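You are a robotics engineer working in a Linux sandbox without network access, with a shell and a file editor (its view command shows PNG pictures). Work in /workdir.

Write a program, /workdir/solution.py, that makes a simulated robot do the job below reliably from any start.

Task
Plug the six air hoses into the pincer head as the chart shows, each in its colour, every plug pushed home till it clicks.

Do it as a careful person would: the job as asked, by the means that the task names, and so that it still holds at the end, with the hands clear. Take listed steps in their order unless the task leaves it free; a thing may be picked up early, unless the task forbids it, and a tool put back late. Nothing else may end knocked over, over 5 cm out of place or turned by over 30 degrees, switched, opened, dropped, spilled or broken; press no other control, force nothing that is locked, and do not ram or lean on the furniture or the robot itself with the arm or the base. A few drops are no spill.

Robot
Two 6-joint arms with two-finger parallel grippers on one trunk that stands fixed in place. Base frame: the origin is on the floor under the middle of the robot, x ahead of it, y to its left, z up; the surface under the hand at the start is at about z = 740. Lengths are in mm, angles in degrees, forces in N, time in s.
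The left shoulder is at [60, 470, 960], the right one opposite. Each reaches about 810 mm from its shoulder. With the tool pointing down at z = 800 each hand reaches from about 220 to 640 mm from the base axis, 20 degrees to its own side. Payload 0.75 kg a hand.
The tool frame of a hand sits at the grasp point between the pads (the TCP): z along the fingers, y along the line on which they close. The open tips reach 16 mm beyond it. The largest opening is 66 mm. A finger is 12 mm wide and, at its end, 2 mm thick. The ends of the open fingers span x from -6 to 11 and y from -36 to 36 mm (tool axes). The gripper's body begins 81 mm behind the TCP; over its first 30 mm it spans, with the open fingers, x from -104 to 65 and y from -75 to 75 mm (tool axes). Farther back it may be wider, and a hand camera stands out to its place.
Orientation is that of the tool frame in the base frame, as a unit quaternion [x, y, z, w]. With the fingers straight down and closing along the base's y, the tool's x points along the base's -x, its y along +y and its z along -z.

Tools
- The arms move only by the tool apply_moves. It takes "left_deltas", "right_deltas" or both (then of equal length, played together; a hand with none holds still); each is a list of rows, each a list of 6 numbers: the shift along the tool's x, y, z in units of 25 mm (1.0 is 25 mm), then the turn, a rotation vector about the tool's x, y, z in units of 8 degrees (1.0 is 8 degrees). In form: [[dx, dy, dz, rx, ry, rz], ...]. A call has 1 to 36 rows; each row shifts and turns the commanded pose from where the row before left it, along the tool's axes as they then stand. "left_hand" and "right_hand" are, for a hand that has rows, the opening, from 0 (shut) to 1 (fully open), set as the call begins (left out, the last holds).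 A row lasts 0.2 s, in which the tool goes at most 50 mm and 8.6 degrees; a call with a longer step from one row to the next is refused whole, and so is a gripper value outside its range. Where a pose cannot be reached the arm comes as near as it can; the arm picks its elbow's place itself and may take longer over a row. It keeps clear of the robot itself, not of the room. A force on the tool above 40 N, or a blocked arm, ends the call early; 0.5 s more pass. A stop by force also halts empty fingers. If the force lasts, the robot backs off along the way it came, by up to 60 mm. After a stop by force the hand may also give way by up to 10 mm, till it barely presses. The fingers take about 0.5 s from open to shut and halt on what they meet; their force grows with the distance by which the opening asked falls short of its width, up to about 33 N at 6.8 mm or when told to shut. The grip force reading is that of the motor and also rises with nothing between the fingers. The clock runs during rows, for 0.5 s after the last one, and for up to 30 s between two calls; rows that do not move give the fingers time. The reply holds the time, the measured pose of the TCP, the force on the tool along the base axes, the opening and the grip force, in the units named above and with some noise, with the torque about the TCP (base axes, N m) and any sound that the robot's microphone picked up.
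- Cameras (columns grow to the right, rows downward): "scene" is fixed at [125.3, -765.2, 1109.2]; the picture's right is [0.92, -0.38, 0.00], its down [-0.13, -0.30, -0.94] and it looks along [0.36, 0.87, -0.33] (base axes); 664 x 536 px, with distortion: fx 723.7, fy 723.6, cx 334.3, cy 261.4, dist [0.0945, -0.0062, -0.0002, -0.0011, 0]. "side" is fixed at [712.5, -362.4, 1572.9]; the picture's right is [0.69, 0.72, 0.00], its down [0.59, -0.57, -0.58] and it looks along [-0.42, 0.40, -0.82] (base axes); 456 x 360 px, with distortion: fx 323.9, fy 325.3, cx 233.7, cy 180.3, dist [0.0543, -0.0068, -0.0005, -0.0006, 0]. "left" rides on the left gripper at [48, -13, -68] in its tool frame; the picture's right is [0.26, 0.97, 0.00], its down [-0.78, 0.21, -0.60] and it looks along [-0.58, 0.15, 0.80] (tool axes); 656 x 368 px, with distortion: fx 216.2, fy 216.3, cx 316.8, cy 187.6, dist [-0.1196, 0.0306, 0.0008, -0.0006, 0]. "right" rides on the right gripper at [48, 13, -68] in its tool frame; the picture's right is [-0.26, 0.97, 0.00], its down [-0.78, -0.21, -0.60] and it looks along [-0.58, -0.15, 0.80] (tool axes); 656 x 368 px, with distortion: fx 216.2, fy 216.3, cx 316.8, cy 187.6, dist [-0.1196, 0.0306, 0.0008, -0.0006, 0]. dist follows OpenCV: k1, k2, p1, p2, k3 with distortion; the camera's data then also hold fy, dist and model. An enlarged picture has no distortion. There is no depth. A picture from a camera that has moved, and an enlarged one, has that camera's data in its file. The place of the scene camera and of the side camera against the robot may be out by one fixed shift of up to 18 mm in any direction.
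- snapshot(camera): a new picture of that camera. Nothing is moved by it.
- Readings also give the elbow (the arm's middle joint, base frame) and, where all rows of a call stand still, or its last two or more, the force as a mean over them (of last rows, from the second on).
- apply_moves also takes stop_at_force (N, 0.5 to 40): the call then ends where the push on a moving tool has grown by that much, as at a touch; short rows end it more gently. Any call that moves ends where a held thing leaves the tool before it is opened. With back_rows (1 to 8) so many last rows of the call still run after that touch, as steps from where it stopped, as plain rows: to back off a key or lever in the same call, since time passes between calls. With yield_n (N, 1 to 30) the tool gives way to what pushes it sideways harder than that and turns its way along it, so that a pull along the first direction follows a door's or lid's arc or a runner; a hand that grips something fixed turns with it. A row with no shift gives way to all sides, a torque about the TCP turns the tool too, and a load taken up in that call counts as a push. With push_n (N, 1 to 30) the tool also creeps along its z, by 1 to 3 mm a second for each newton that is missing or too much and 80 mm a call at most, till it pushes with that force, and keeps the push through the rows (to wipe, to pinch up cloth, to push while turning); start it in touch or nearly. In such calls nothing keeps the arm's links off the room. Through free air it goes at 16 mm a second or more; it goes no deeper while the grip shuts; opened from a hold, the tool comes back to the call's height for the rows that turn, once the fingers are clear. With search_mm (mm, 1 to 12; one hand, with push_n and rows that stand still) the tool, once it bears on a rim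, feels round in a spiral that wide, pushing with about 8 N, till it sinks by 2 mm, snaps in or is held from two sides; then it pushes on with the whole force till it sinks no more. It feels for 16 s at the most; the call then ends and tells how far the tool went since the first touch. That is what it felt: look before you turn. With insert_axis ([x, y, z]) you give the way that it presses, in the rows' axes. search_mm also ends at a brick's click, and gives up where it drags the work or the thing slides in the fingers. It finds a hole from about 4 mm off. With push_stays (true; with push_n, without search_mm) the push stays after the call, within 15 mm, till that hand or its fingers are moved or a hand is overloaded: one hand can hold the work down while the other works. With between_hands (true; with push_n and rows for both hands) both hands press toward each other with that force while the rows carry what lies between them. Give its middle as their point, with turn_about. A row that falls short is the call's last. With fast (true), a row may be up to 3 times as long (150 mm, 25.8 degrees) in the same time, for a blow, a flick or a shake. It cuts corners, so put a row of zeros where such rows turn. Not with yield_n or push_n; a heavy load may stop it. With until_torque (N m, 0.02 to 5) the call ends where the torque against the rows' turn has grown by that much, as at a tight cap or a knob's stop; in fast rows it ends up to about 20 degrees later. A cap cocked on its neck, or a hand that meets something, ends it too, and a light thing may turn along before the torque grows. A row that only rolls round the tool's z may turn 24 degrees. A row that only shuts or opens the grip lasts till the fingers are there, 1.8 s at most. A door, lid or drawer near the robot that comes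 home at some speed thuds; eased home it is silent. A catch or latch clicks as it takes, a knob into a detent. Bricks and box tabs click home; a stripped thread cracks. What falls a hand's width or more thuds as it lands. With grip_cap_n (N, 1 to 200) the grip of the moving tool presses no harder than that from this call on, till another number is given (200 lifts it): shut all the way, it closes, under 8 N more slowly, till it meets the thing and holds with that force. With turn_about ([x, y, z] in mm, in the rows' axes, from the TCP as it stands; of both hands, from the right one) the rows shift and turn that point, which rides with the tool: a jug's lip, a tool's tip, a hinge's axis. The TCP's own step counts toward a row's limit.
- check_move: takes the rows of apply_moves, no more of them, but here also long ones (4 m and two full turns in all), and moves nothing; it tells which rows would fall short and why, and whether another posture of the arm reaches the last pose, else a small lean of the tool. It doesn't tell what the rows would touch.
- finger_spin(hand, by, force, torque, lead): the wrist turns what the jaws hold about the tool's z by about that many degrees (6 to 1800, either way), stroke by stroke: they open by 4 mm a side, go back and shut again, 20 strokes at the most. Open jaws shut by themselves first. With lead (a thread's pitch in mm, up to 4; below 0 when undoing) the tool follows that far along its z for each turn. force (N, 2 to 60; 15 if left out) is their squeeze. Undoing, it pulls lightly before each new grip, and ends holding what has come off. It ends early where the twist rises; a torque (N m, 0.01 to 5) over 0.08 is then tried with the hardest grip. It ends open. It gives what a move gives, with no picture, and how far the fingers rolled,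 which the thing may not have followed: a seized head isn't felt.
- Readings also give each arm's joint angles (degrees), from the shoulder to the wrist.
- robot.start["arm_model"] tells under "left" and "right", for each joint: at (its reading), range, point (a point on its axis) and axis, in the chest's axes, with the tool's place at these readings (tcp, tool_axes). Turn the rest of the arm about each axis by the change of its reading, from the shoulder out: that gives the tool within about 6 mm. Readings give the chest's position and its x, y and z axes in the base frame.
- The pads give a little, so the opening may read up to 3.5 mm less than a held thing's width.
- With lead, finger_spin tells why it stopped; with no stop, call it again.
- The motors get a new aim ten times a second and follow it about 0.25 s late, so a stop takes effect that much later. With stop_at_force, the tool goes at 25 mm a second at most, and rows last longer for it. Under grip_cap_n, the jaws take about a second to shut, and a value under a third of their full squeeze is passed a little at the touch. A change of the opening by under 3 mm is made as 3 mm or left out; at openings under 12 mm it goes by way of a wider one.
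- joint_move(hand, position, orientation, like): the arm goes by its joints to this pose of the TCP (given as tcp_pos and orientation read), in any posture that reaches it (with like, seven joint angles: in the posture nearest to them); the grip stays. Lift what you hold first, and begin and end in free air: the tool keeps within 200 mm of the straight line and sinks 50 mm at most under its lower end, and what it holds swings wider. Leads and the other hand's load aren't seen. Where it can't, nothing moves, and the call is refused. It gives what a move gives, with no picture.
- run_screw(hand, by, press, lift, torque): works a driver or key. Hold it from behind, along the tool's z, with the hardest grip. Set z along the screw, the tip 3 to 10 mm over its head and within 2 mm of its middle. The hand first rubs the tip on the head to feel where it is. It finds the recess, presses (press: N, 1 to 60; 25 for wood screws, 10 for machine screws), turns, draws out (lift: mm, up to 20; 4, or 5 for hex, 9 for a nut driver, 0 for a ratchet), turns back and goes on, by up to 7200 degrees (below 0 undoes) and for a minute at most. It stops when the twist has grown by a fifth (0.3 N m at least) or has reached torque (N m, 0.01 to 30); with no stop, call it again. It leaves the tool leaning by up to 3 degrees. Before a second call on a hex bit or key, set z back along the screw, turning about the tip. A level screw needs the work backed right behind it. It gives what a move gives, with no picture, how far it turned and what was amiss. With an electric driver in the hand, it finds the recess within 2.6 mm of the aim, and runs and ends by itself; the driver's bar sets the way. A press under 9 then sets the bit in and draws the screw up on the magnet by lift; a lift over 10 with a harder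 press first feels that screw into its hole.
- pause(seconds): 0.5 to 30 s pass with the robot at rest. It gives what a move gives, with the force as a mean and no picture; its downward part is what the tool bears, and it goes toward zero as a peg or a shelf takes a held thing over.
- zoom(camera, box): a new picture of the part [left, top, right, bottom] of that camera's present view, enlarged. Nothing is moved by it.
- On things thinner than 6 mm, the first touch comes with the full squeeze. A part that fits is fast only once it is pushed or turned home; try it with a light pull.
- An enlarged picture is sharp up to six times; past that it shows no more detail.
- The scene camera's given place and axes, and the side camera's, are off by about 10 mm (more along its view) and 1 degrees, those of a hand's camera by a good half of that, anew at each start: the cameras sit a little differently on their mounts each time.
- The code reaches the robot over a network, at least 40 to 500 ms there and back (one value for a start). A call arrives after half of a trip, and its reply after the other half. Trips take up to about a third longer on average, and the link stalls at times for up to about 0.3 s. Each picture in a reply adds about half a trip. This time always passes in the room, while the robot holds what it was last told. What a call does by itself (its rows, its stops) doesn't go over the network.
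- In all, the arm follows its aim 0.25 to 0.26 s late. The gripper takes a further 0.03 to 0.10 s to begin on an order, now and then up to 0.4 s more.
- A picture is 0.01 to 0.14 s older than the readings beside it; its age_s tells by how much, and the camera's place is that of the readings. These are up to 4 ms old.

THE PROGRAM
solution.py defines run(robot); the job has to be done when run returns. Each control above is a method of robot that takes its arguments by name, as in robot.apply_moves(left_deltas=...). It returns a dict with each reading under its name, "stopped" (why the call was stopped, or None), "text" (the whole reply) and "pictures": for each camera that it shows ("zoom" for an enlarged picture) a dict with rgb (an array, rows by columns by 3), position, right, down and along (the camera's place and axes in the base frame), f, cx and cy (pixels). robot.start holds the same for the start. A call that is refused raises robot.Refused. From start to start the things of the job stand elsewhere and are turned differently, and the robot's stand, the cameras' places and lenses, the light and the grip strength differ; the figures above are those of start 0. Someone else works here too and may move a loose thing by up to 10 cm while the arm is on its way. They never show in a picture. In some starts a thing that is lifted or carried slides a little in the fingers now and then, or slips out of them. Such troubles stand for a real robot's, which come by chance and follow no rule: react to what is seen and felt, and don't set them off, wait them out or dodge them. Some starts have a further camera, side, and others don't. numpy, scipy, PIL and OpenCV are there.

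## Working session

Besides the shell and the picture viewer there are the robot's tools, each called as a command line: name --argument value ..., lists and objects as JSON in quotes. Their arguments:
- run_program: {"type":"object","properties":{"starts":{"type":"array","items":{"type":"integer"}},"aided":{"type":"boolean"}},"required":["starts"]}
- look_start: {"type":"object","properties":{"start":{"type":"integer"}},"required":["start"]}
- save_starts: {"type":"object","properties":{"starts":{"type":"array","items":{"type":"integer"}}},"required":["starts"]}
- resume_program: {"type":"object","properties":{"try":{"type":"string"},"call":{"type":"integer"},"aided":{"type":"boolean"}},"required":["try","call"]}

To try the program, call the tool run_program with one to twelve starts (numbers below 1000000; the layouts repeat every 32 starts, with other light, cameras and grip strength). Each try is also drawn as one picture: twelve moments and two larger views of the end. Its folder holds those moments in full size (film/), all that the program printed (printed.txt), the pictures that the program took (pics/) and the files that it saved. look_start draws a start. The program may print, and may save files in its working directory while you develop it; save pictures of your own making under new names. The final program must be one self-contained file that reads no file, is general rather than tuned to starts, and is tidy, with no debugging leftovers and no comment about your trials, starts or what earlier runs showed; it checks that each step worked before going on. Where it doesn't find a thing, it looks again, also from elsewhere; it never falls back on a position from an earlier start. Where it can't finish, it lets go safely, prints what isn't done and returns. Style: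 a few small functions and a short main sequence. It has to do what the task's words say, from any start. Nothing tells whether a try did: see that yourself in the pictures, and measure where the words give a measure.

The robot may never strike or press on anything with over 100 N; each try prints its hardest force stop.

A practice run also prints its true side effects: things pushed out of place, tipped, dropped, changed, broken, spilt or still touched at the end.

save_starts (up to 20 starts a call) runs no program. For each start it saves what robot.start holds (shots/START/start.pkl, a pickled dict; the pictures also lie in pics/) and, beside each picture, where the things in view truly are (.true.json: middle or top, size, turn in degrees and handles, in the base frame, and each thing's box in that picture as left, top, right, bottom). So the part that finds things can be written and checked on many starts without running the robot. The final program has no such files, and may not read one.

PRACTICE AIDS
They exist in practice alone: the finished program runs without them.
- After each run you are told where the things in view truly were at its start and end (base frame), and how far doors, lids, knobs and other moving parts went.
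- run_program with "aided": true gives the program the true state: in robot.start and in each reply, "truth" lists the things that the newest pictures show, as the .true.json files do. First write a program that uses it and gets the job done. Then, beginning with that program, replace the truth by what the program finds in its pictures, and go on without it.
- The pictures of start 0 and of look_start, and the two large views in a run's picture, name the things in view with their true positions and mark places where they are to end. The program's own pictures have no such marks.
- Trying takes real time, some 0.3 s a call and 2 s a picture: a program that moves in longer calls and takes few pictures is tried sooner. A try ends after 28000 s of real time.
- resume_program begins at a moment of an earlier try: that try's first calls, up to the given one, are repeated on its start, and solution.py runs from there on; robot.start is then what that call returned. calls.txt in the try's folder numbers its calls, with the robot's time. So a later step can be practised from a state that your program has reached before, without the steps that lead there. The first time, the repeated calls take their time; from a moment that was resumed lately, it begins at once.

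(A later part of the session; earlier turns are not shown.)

View /workdir/v/e1.png

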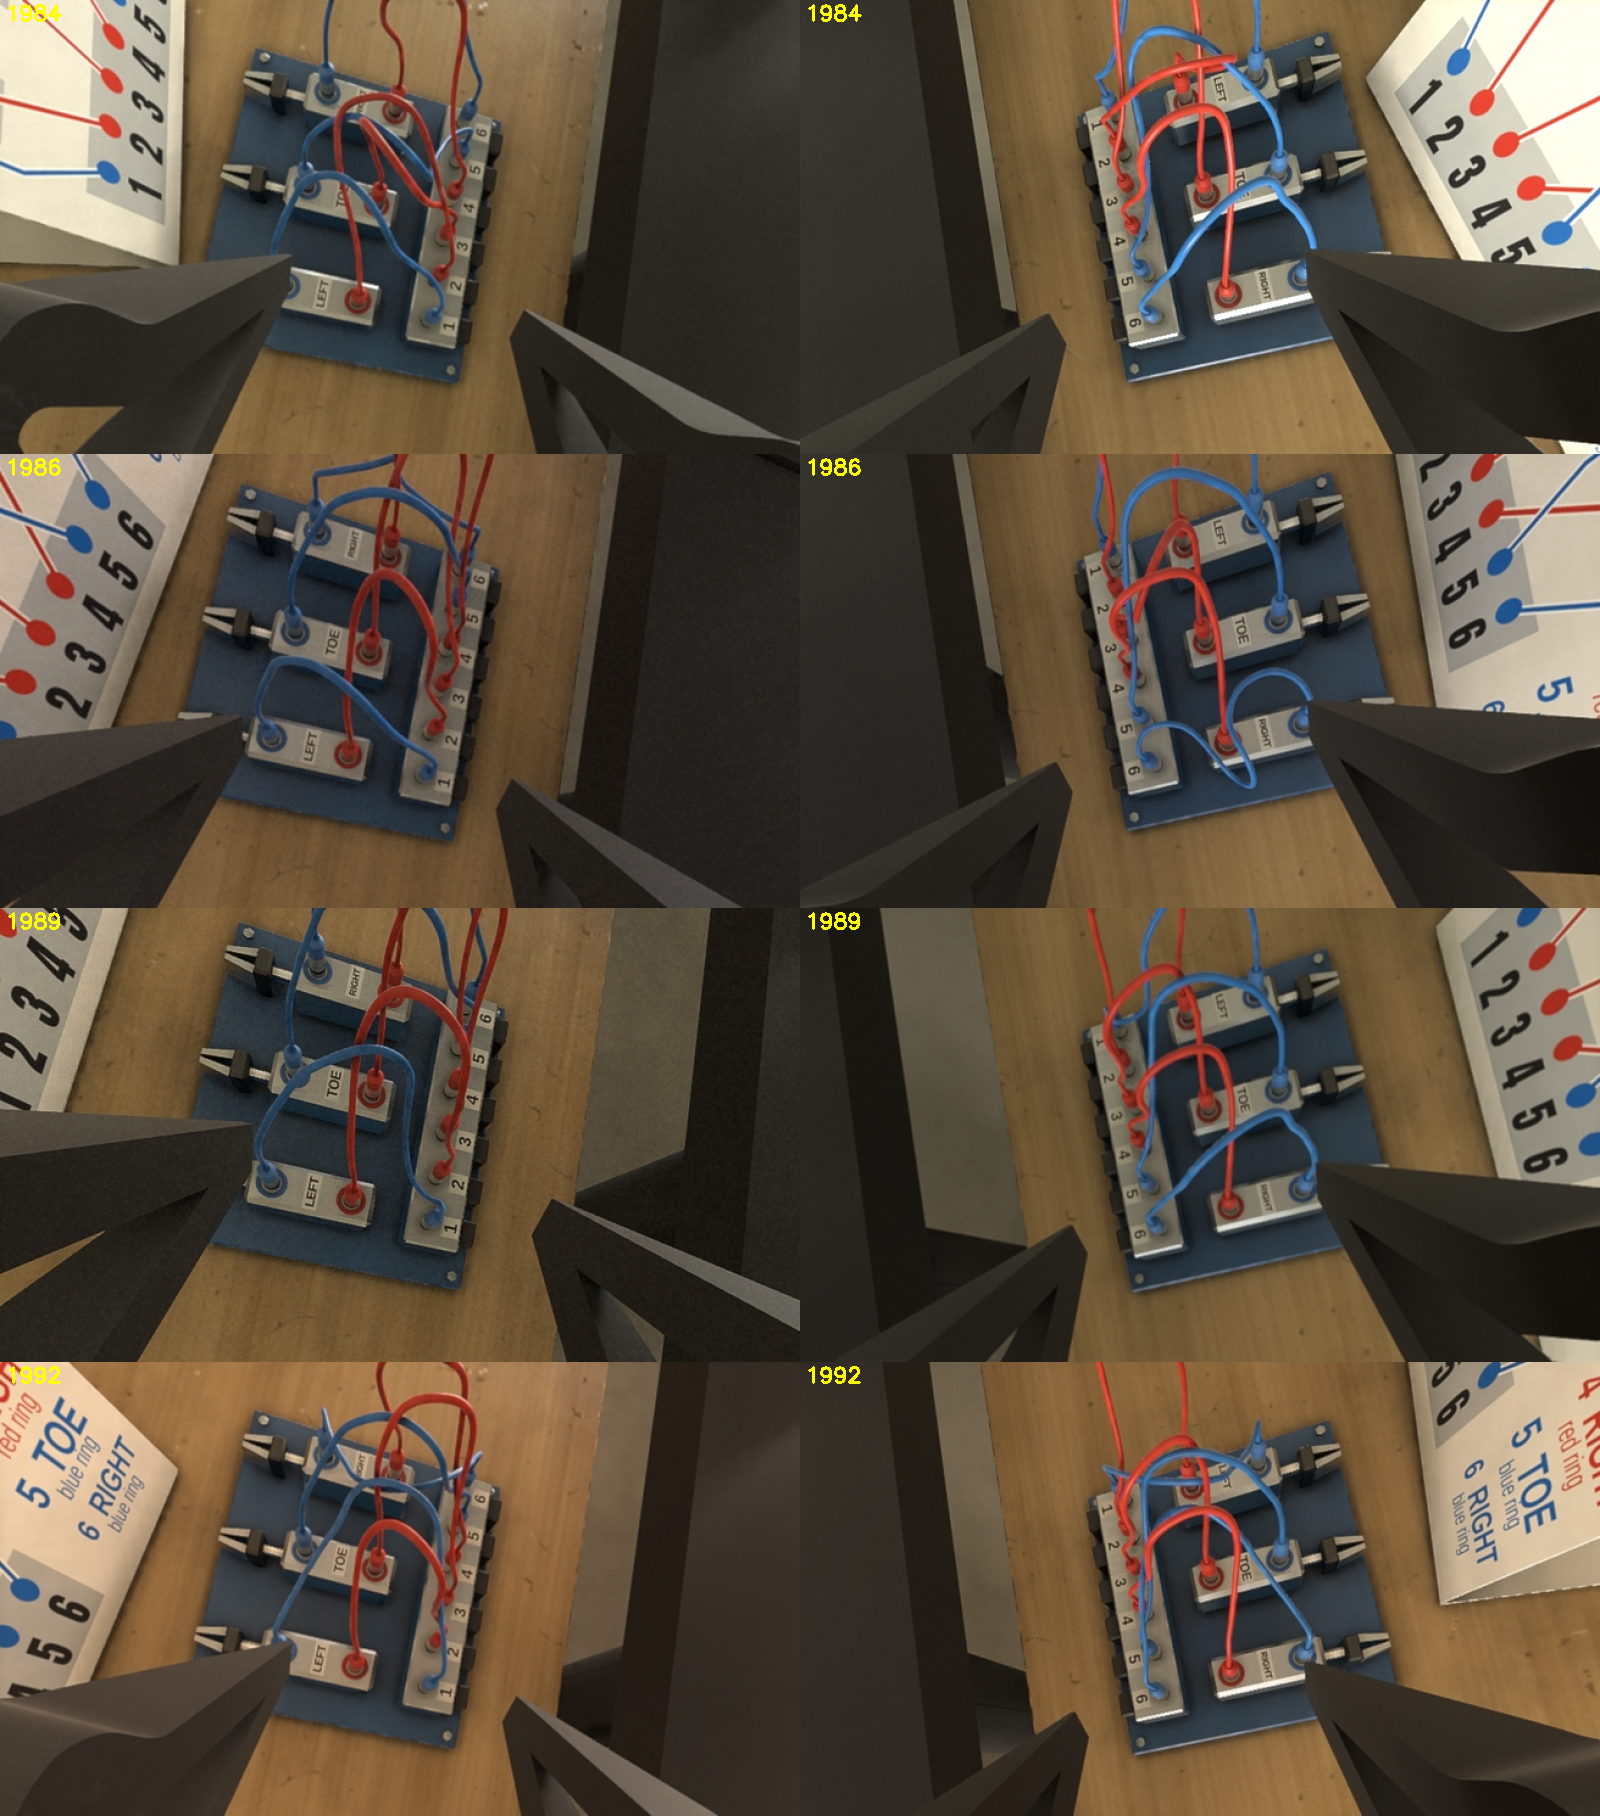

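View /workdir/v/e2.png

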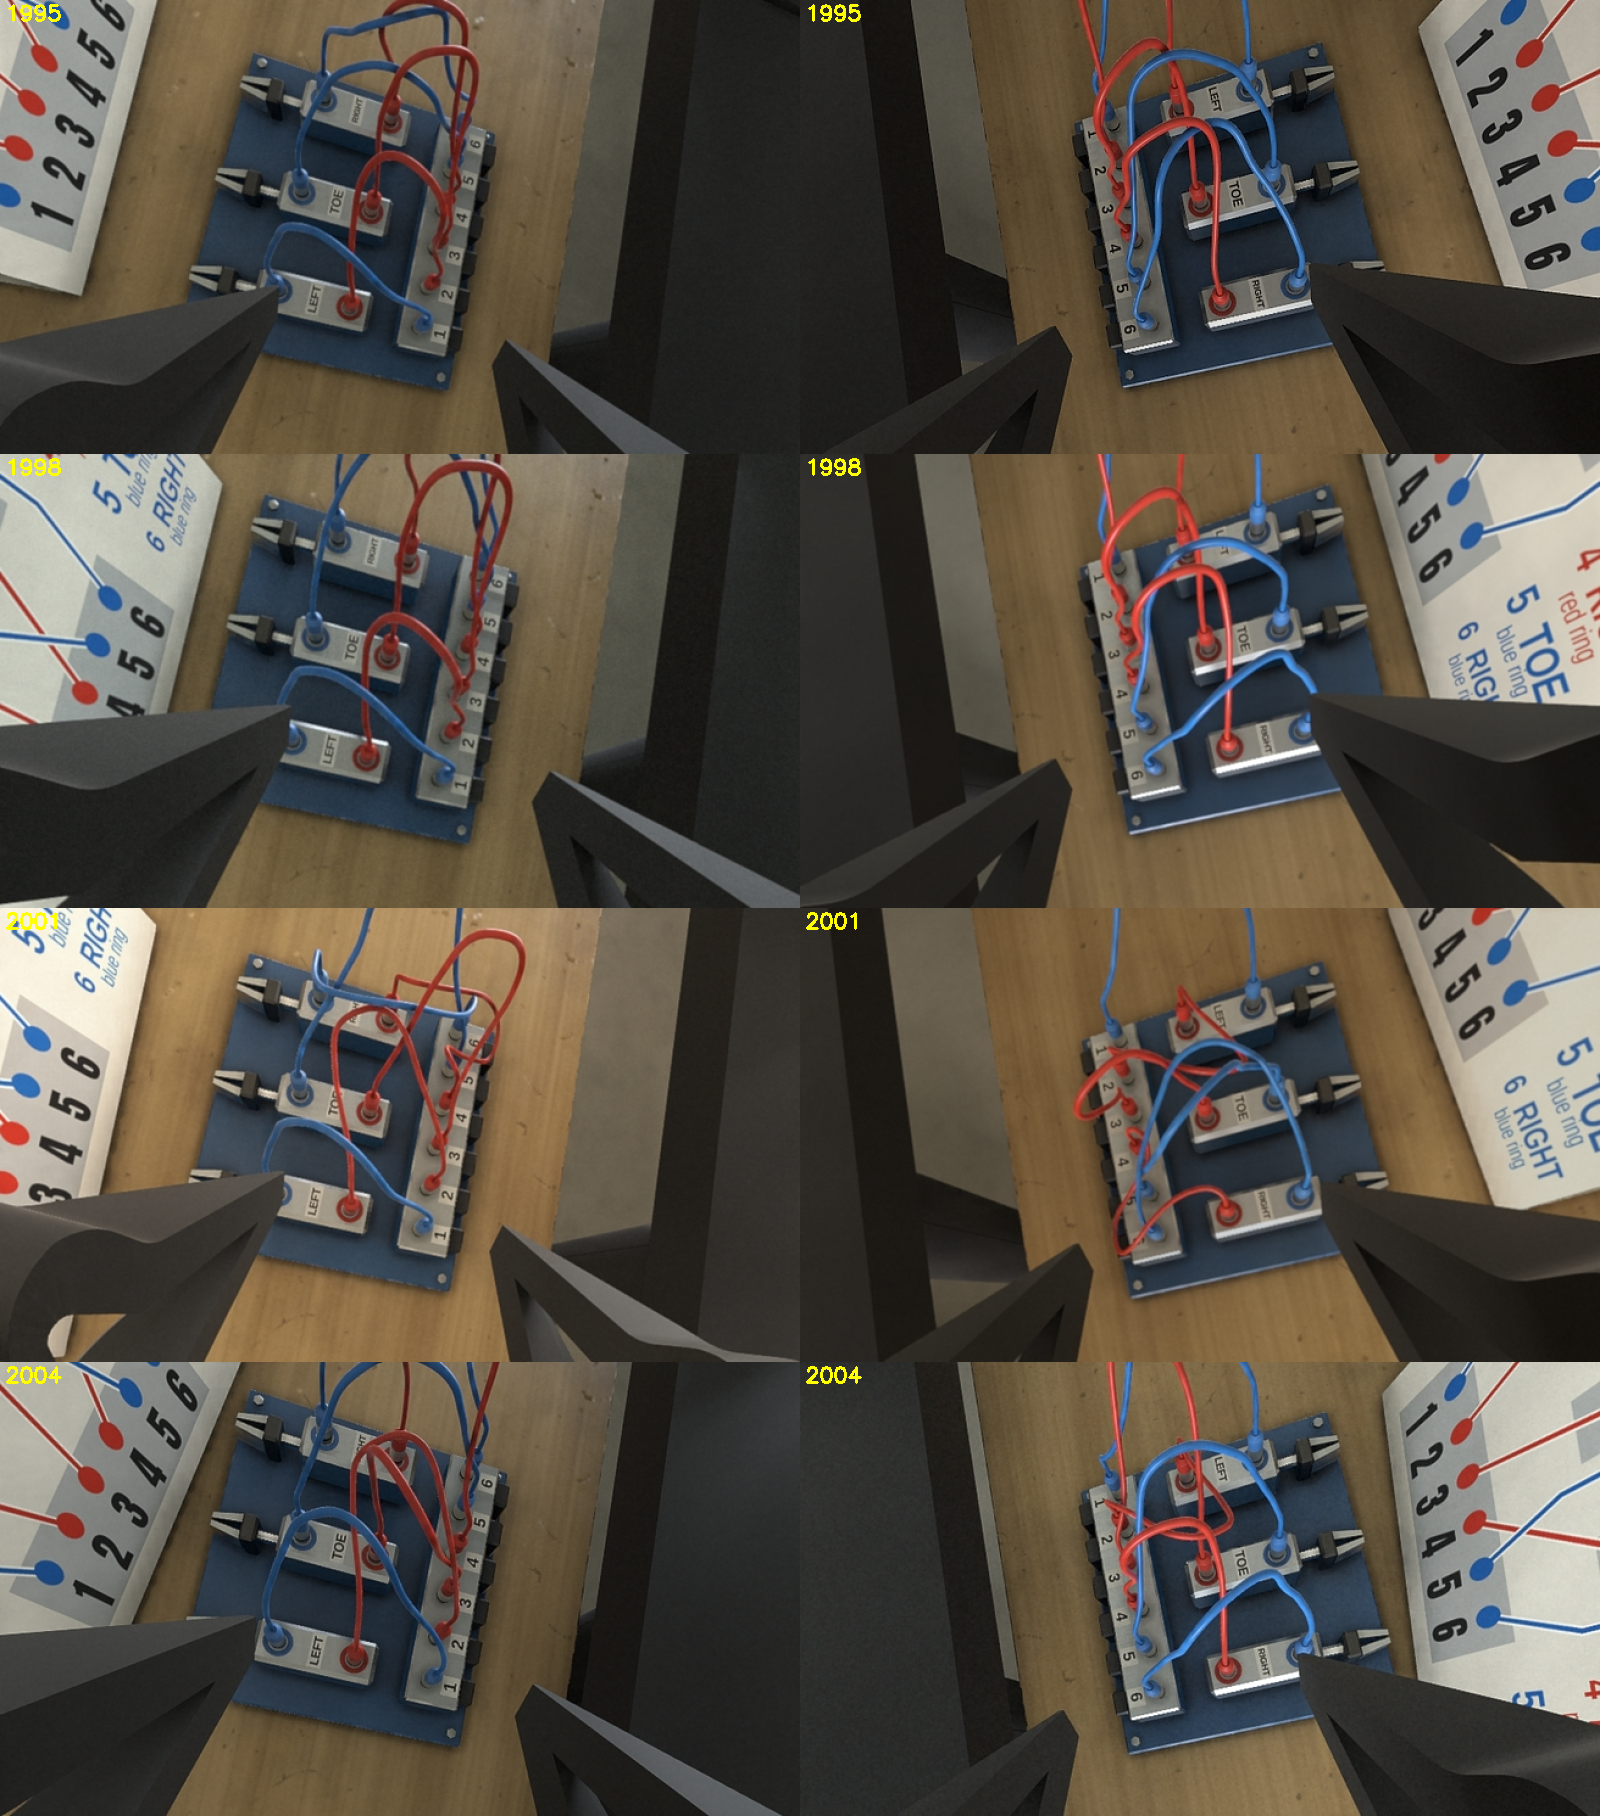

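View /workdir/v/e3.png

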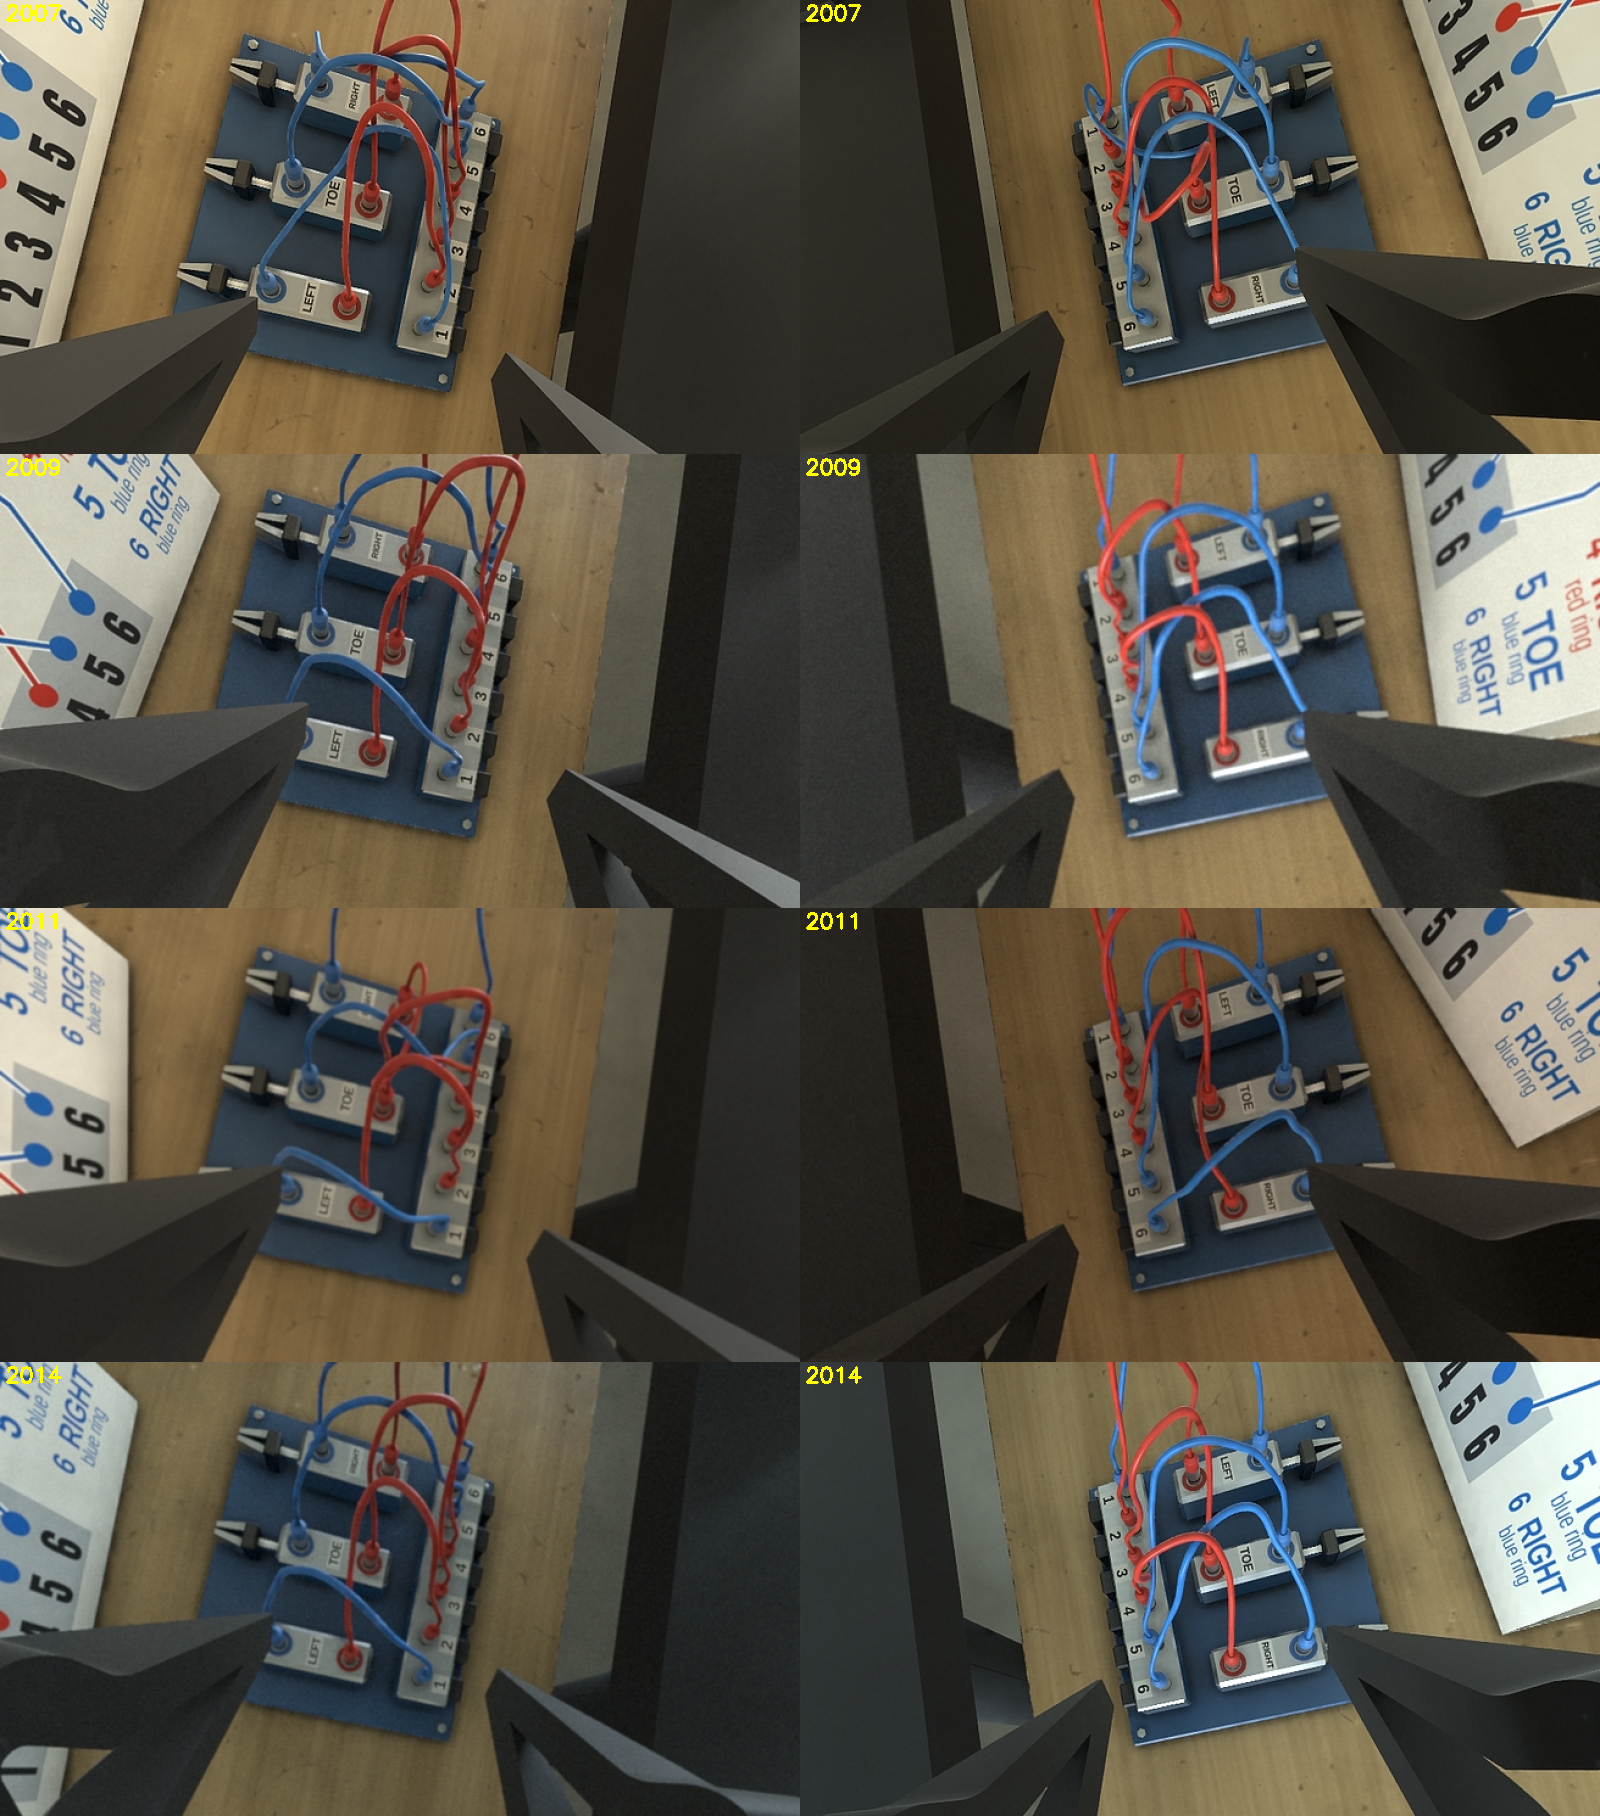

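```bash
cd /workdir && head -c 900 runs/068_start1992/calls.txt; echo; for r in runs/068_*; do echo $r snaps $(grep -c snap $r/calls.txt) thuds $(grep -ci thud $r/calls.txt); done; for s in 1992 2011 2014; do echo == $s; grep -n -i "left the tool\|thud" runs/068_start$s/calls.txt | cut -c1-260; done
```

```text
1 6.7 s apply_moves
2 13.5 s apply_moves
3 13.6 s zoom
4 17.1 s apply_moves
5 17.1 s zoom
6 20.9 s apply_moves
7 20.9 s zoom
8 23.8 s apply_moves
9 23.9 s zoom
10 27.5 s apply_moves
11 27.5 s zoom
12 31.5 s apply_moves
13 31.5 s zoom
14 34.8 s apply_moves
15 34.9 s zoom
16 37.8 s apply_moves
17 37.9 s zoom
18 40.8 s apply_moves
19 40.9 s zoom
20 48.9 s apply_moves
21 50.2 s apply_moves
22 50.3 s zoom
23 53.2 s apply_moves
24 53.3 s zoom
25 56.6 s apply_moves
26 56.6 s zoom
27 59.8 s apply_moves
28 59.9 s zoom
29 62.8 s apply_moves
30 62.9 s zoom
31 71.0 s apply_moves
32 78.8 s apply_moves
33 80.0 s apply_moves
34 80.1 s zoom
35 83.0 s apply_moves
36 83.1 s zoom
37 91.6 s apply_moves
38 98.4 s apply_moves
39 103.6 s apply_moves
40 103.7 s zoom
41 107.2 s apply_moves
42 107.3 s zoom
43 110.2 s apply_moves
44 110.3 s zoom
45 113.8 s apply_moves
46 113.9 s zoom
47 117.8 s apply_moves
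48 117.
runs/068_start1984 snaps 0 thuds 0
runs/068_start1986 snaps 0 thuds 0
runs/068_start1989 snaps 0 thuds 0
runs/068_start1992 snaps 0 thuds 0
runs/068_start1995 snaps 0 thuds 0
runs/068_start1998 snaps 0 thuds 0
runs/068_start2001 snaps 0 thuds 0
runs/068_start2004 snaps 0 thuds 0
runs/068_start2007 snaps 0 thuds 0
runs/068_start2009 snaps 0 thuds 0
runs/068_start2011 snaps 0 thuds 0
runs/068_start2014 snaps 0 thuds 0
== 1992
== 2011
== 2014
```

View /workdir/runs/068_start1992/film.png

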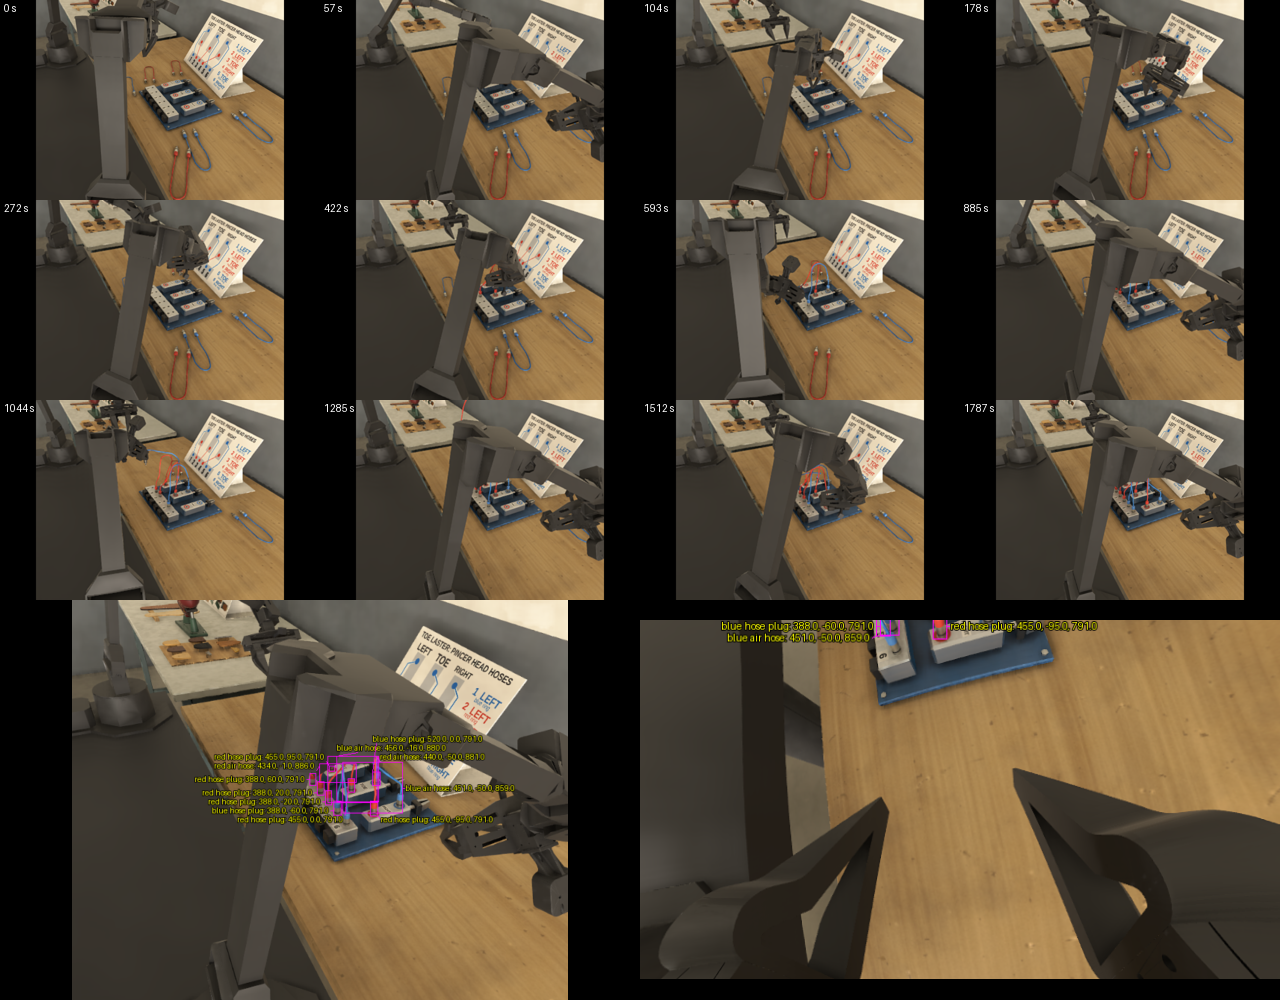

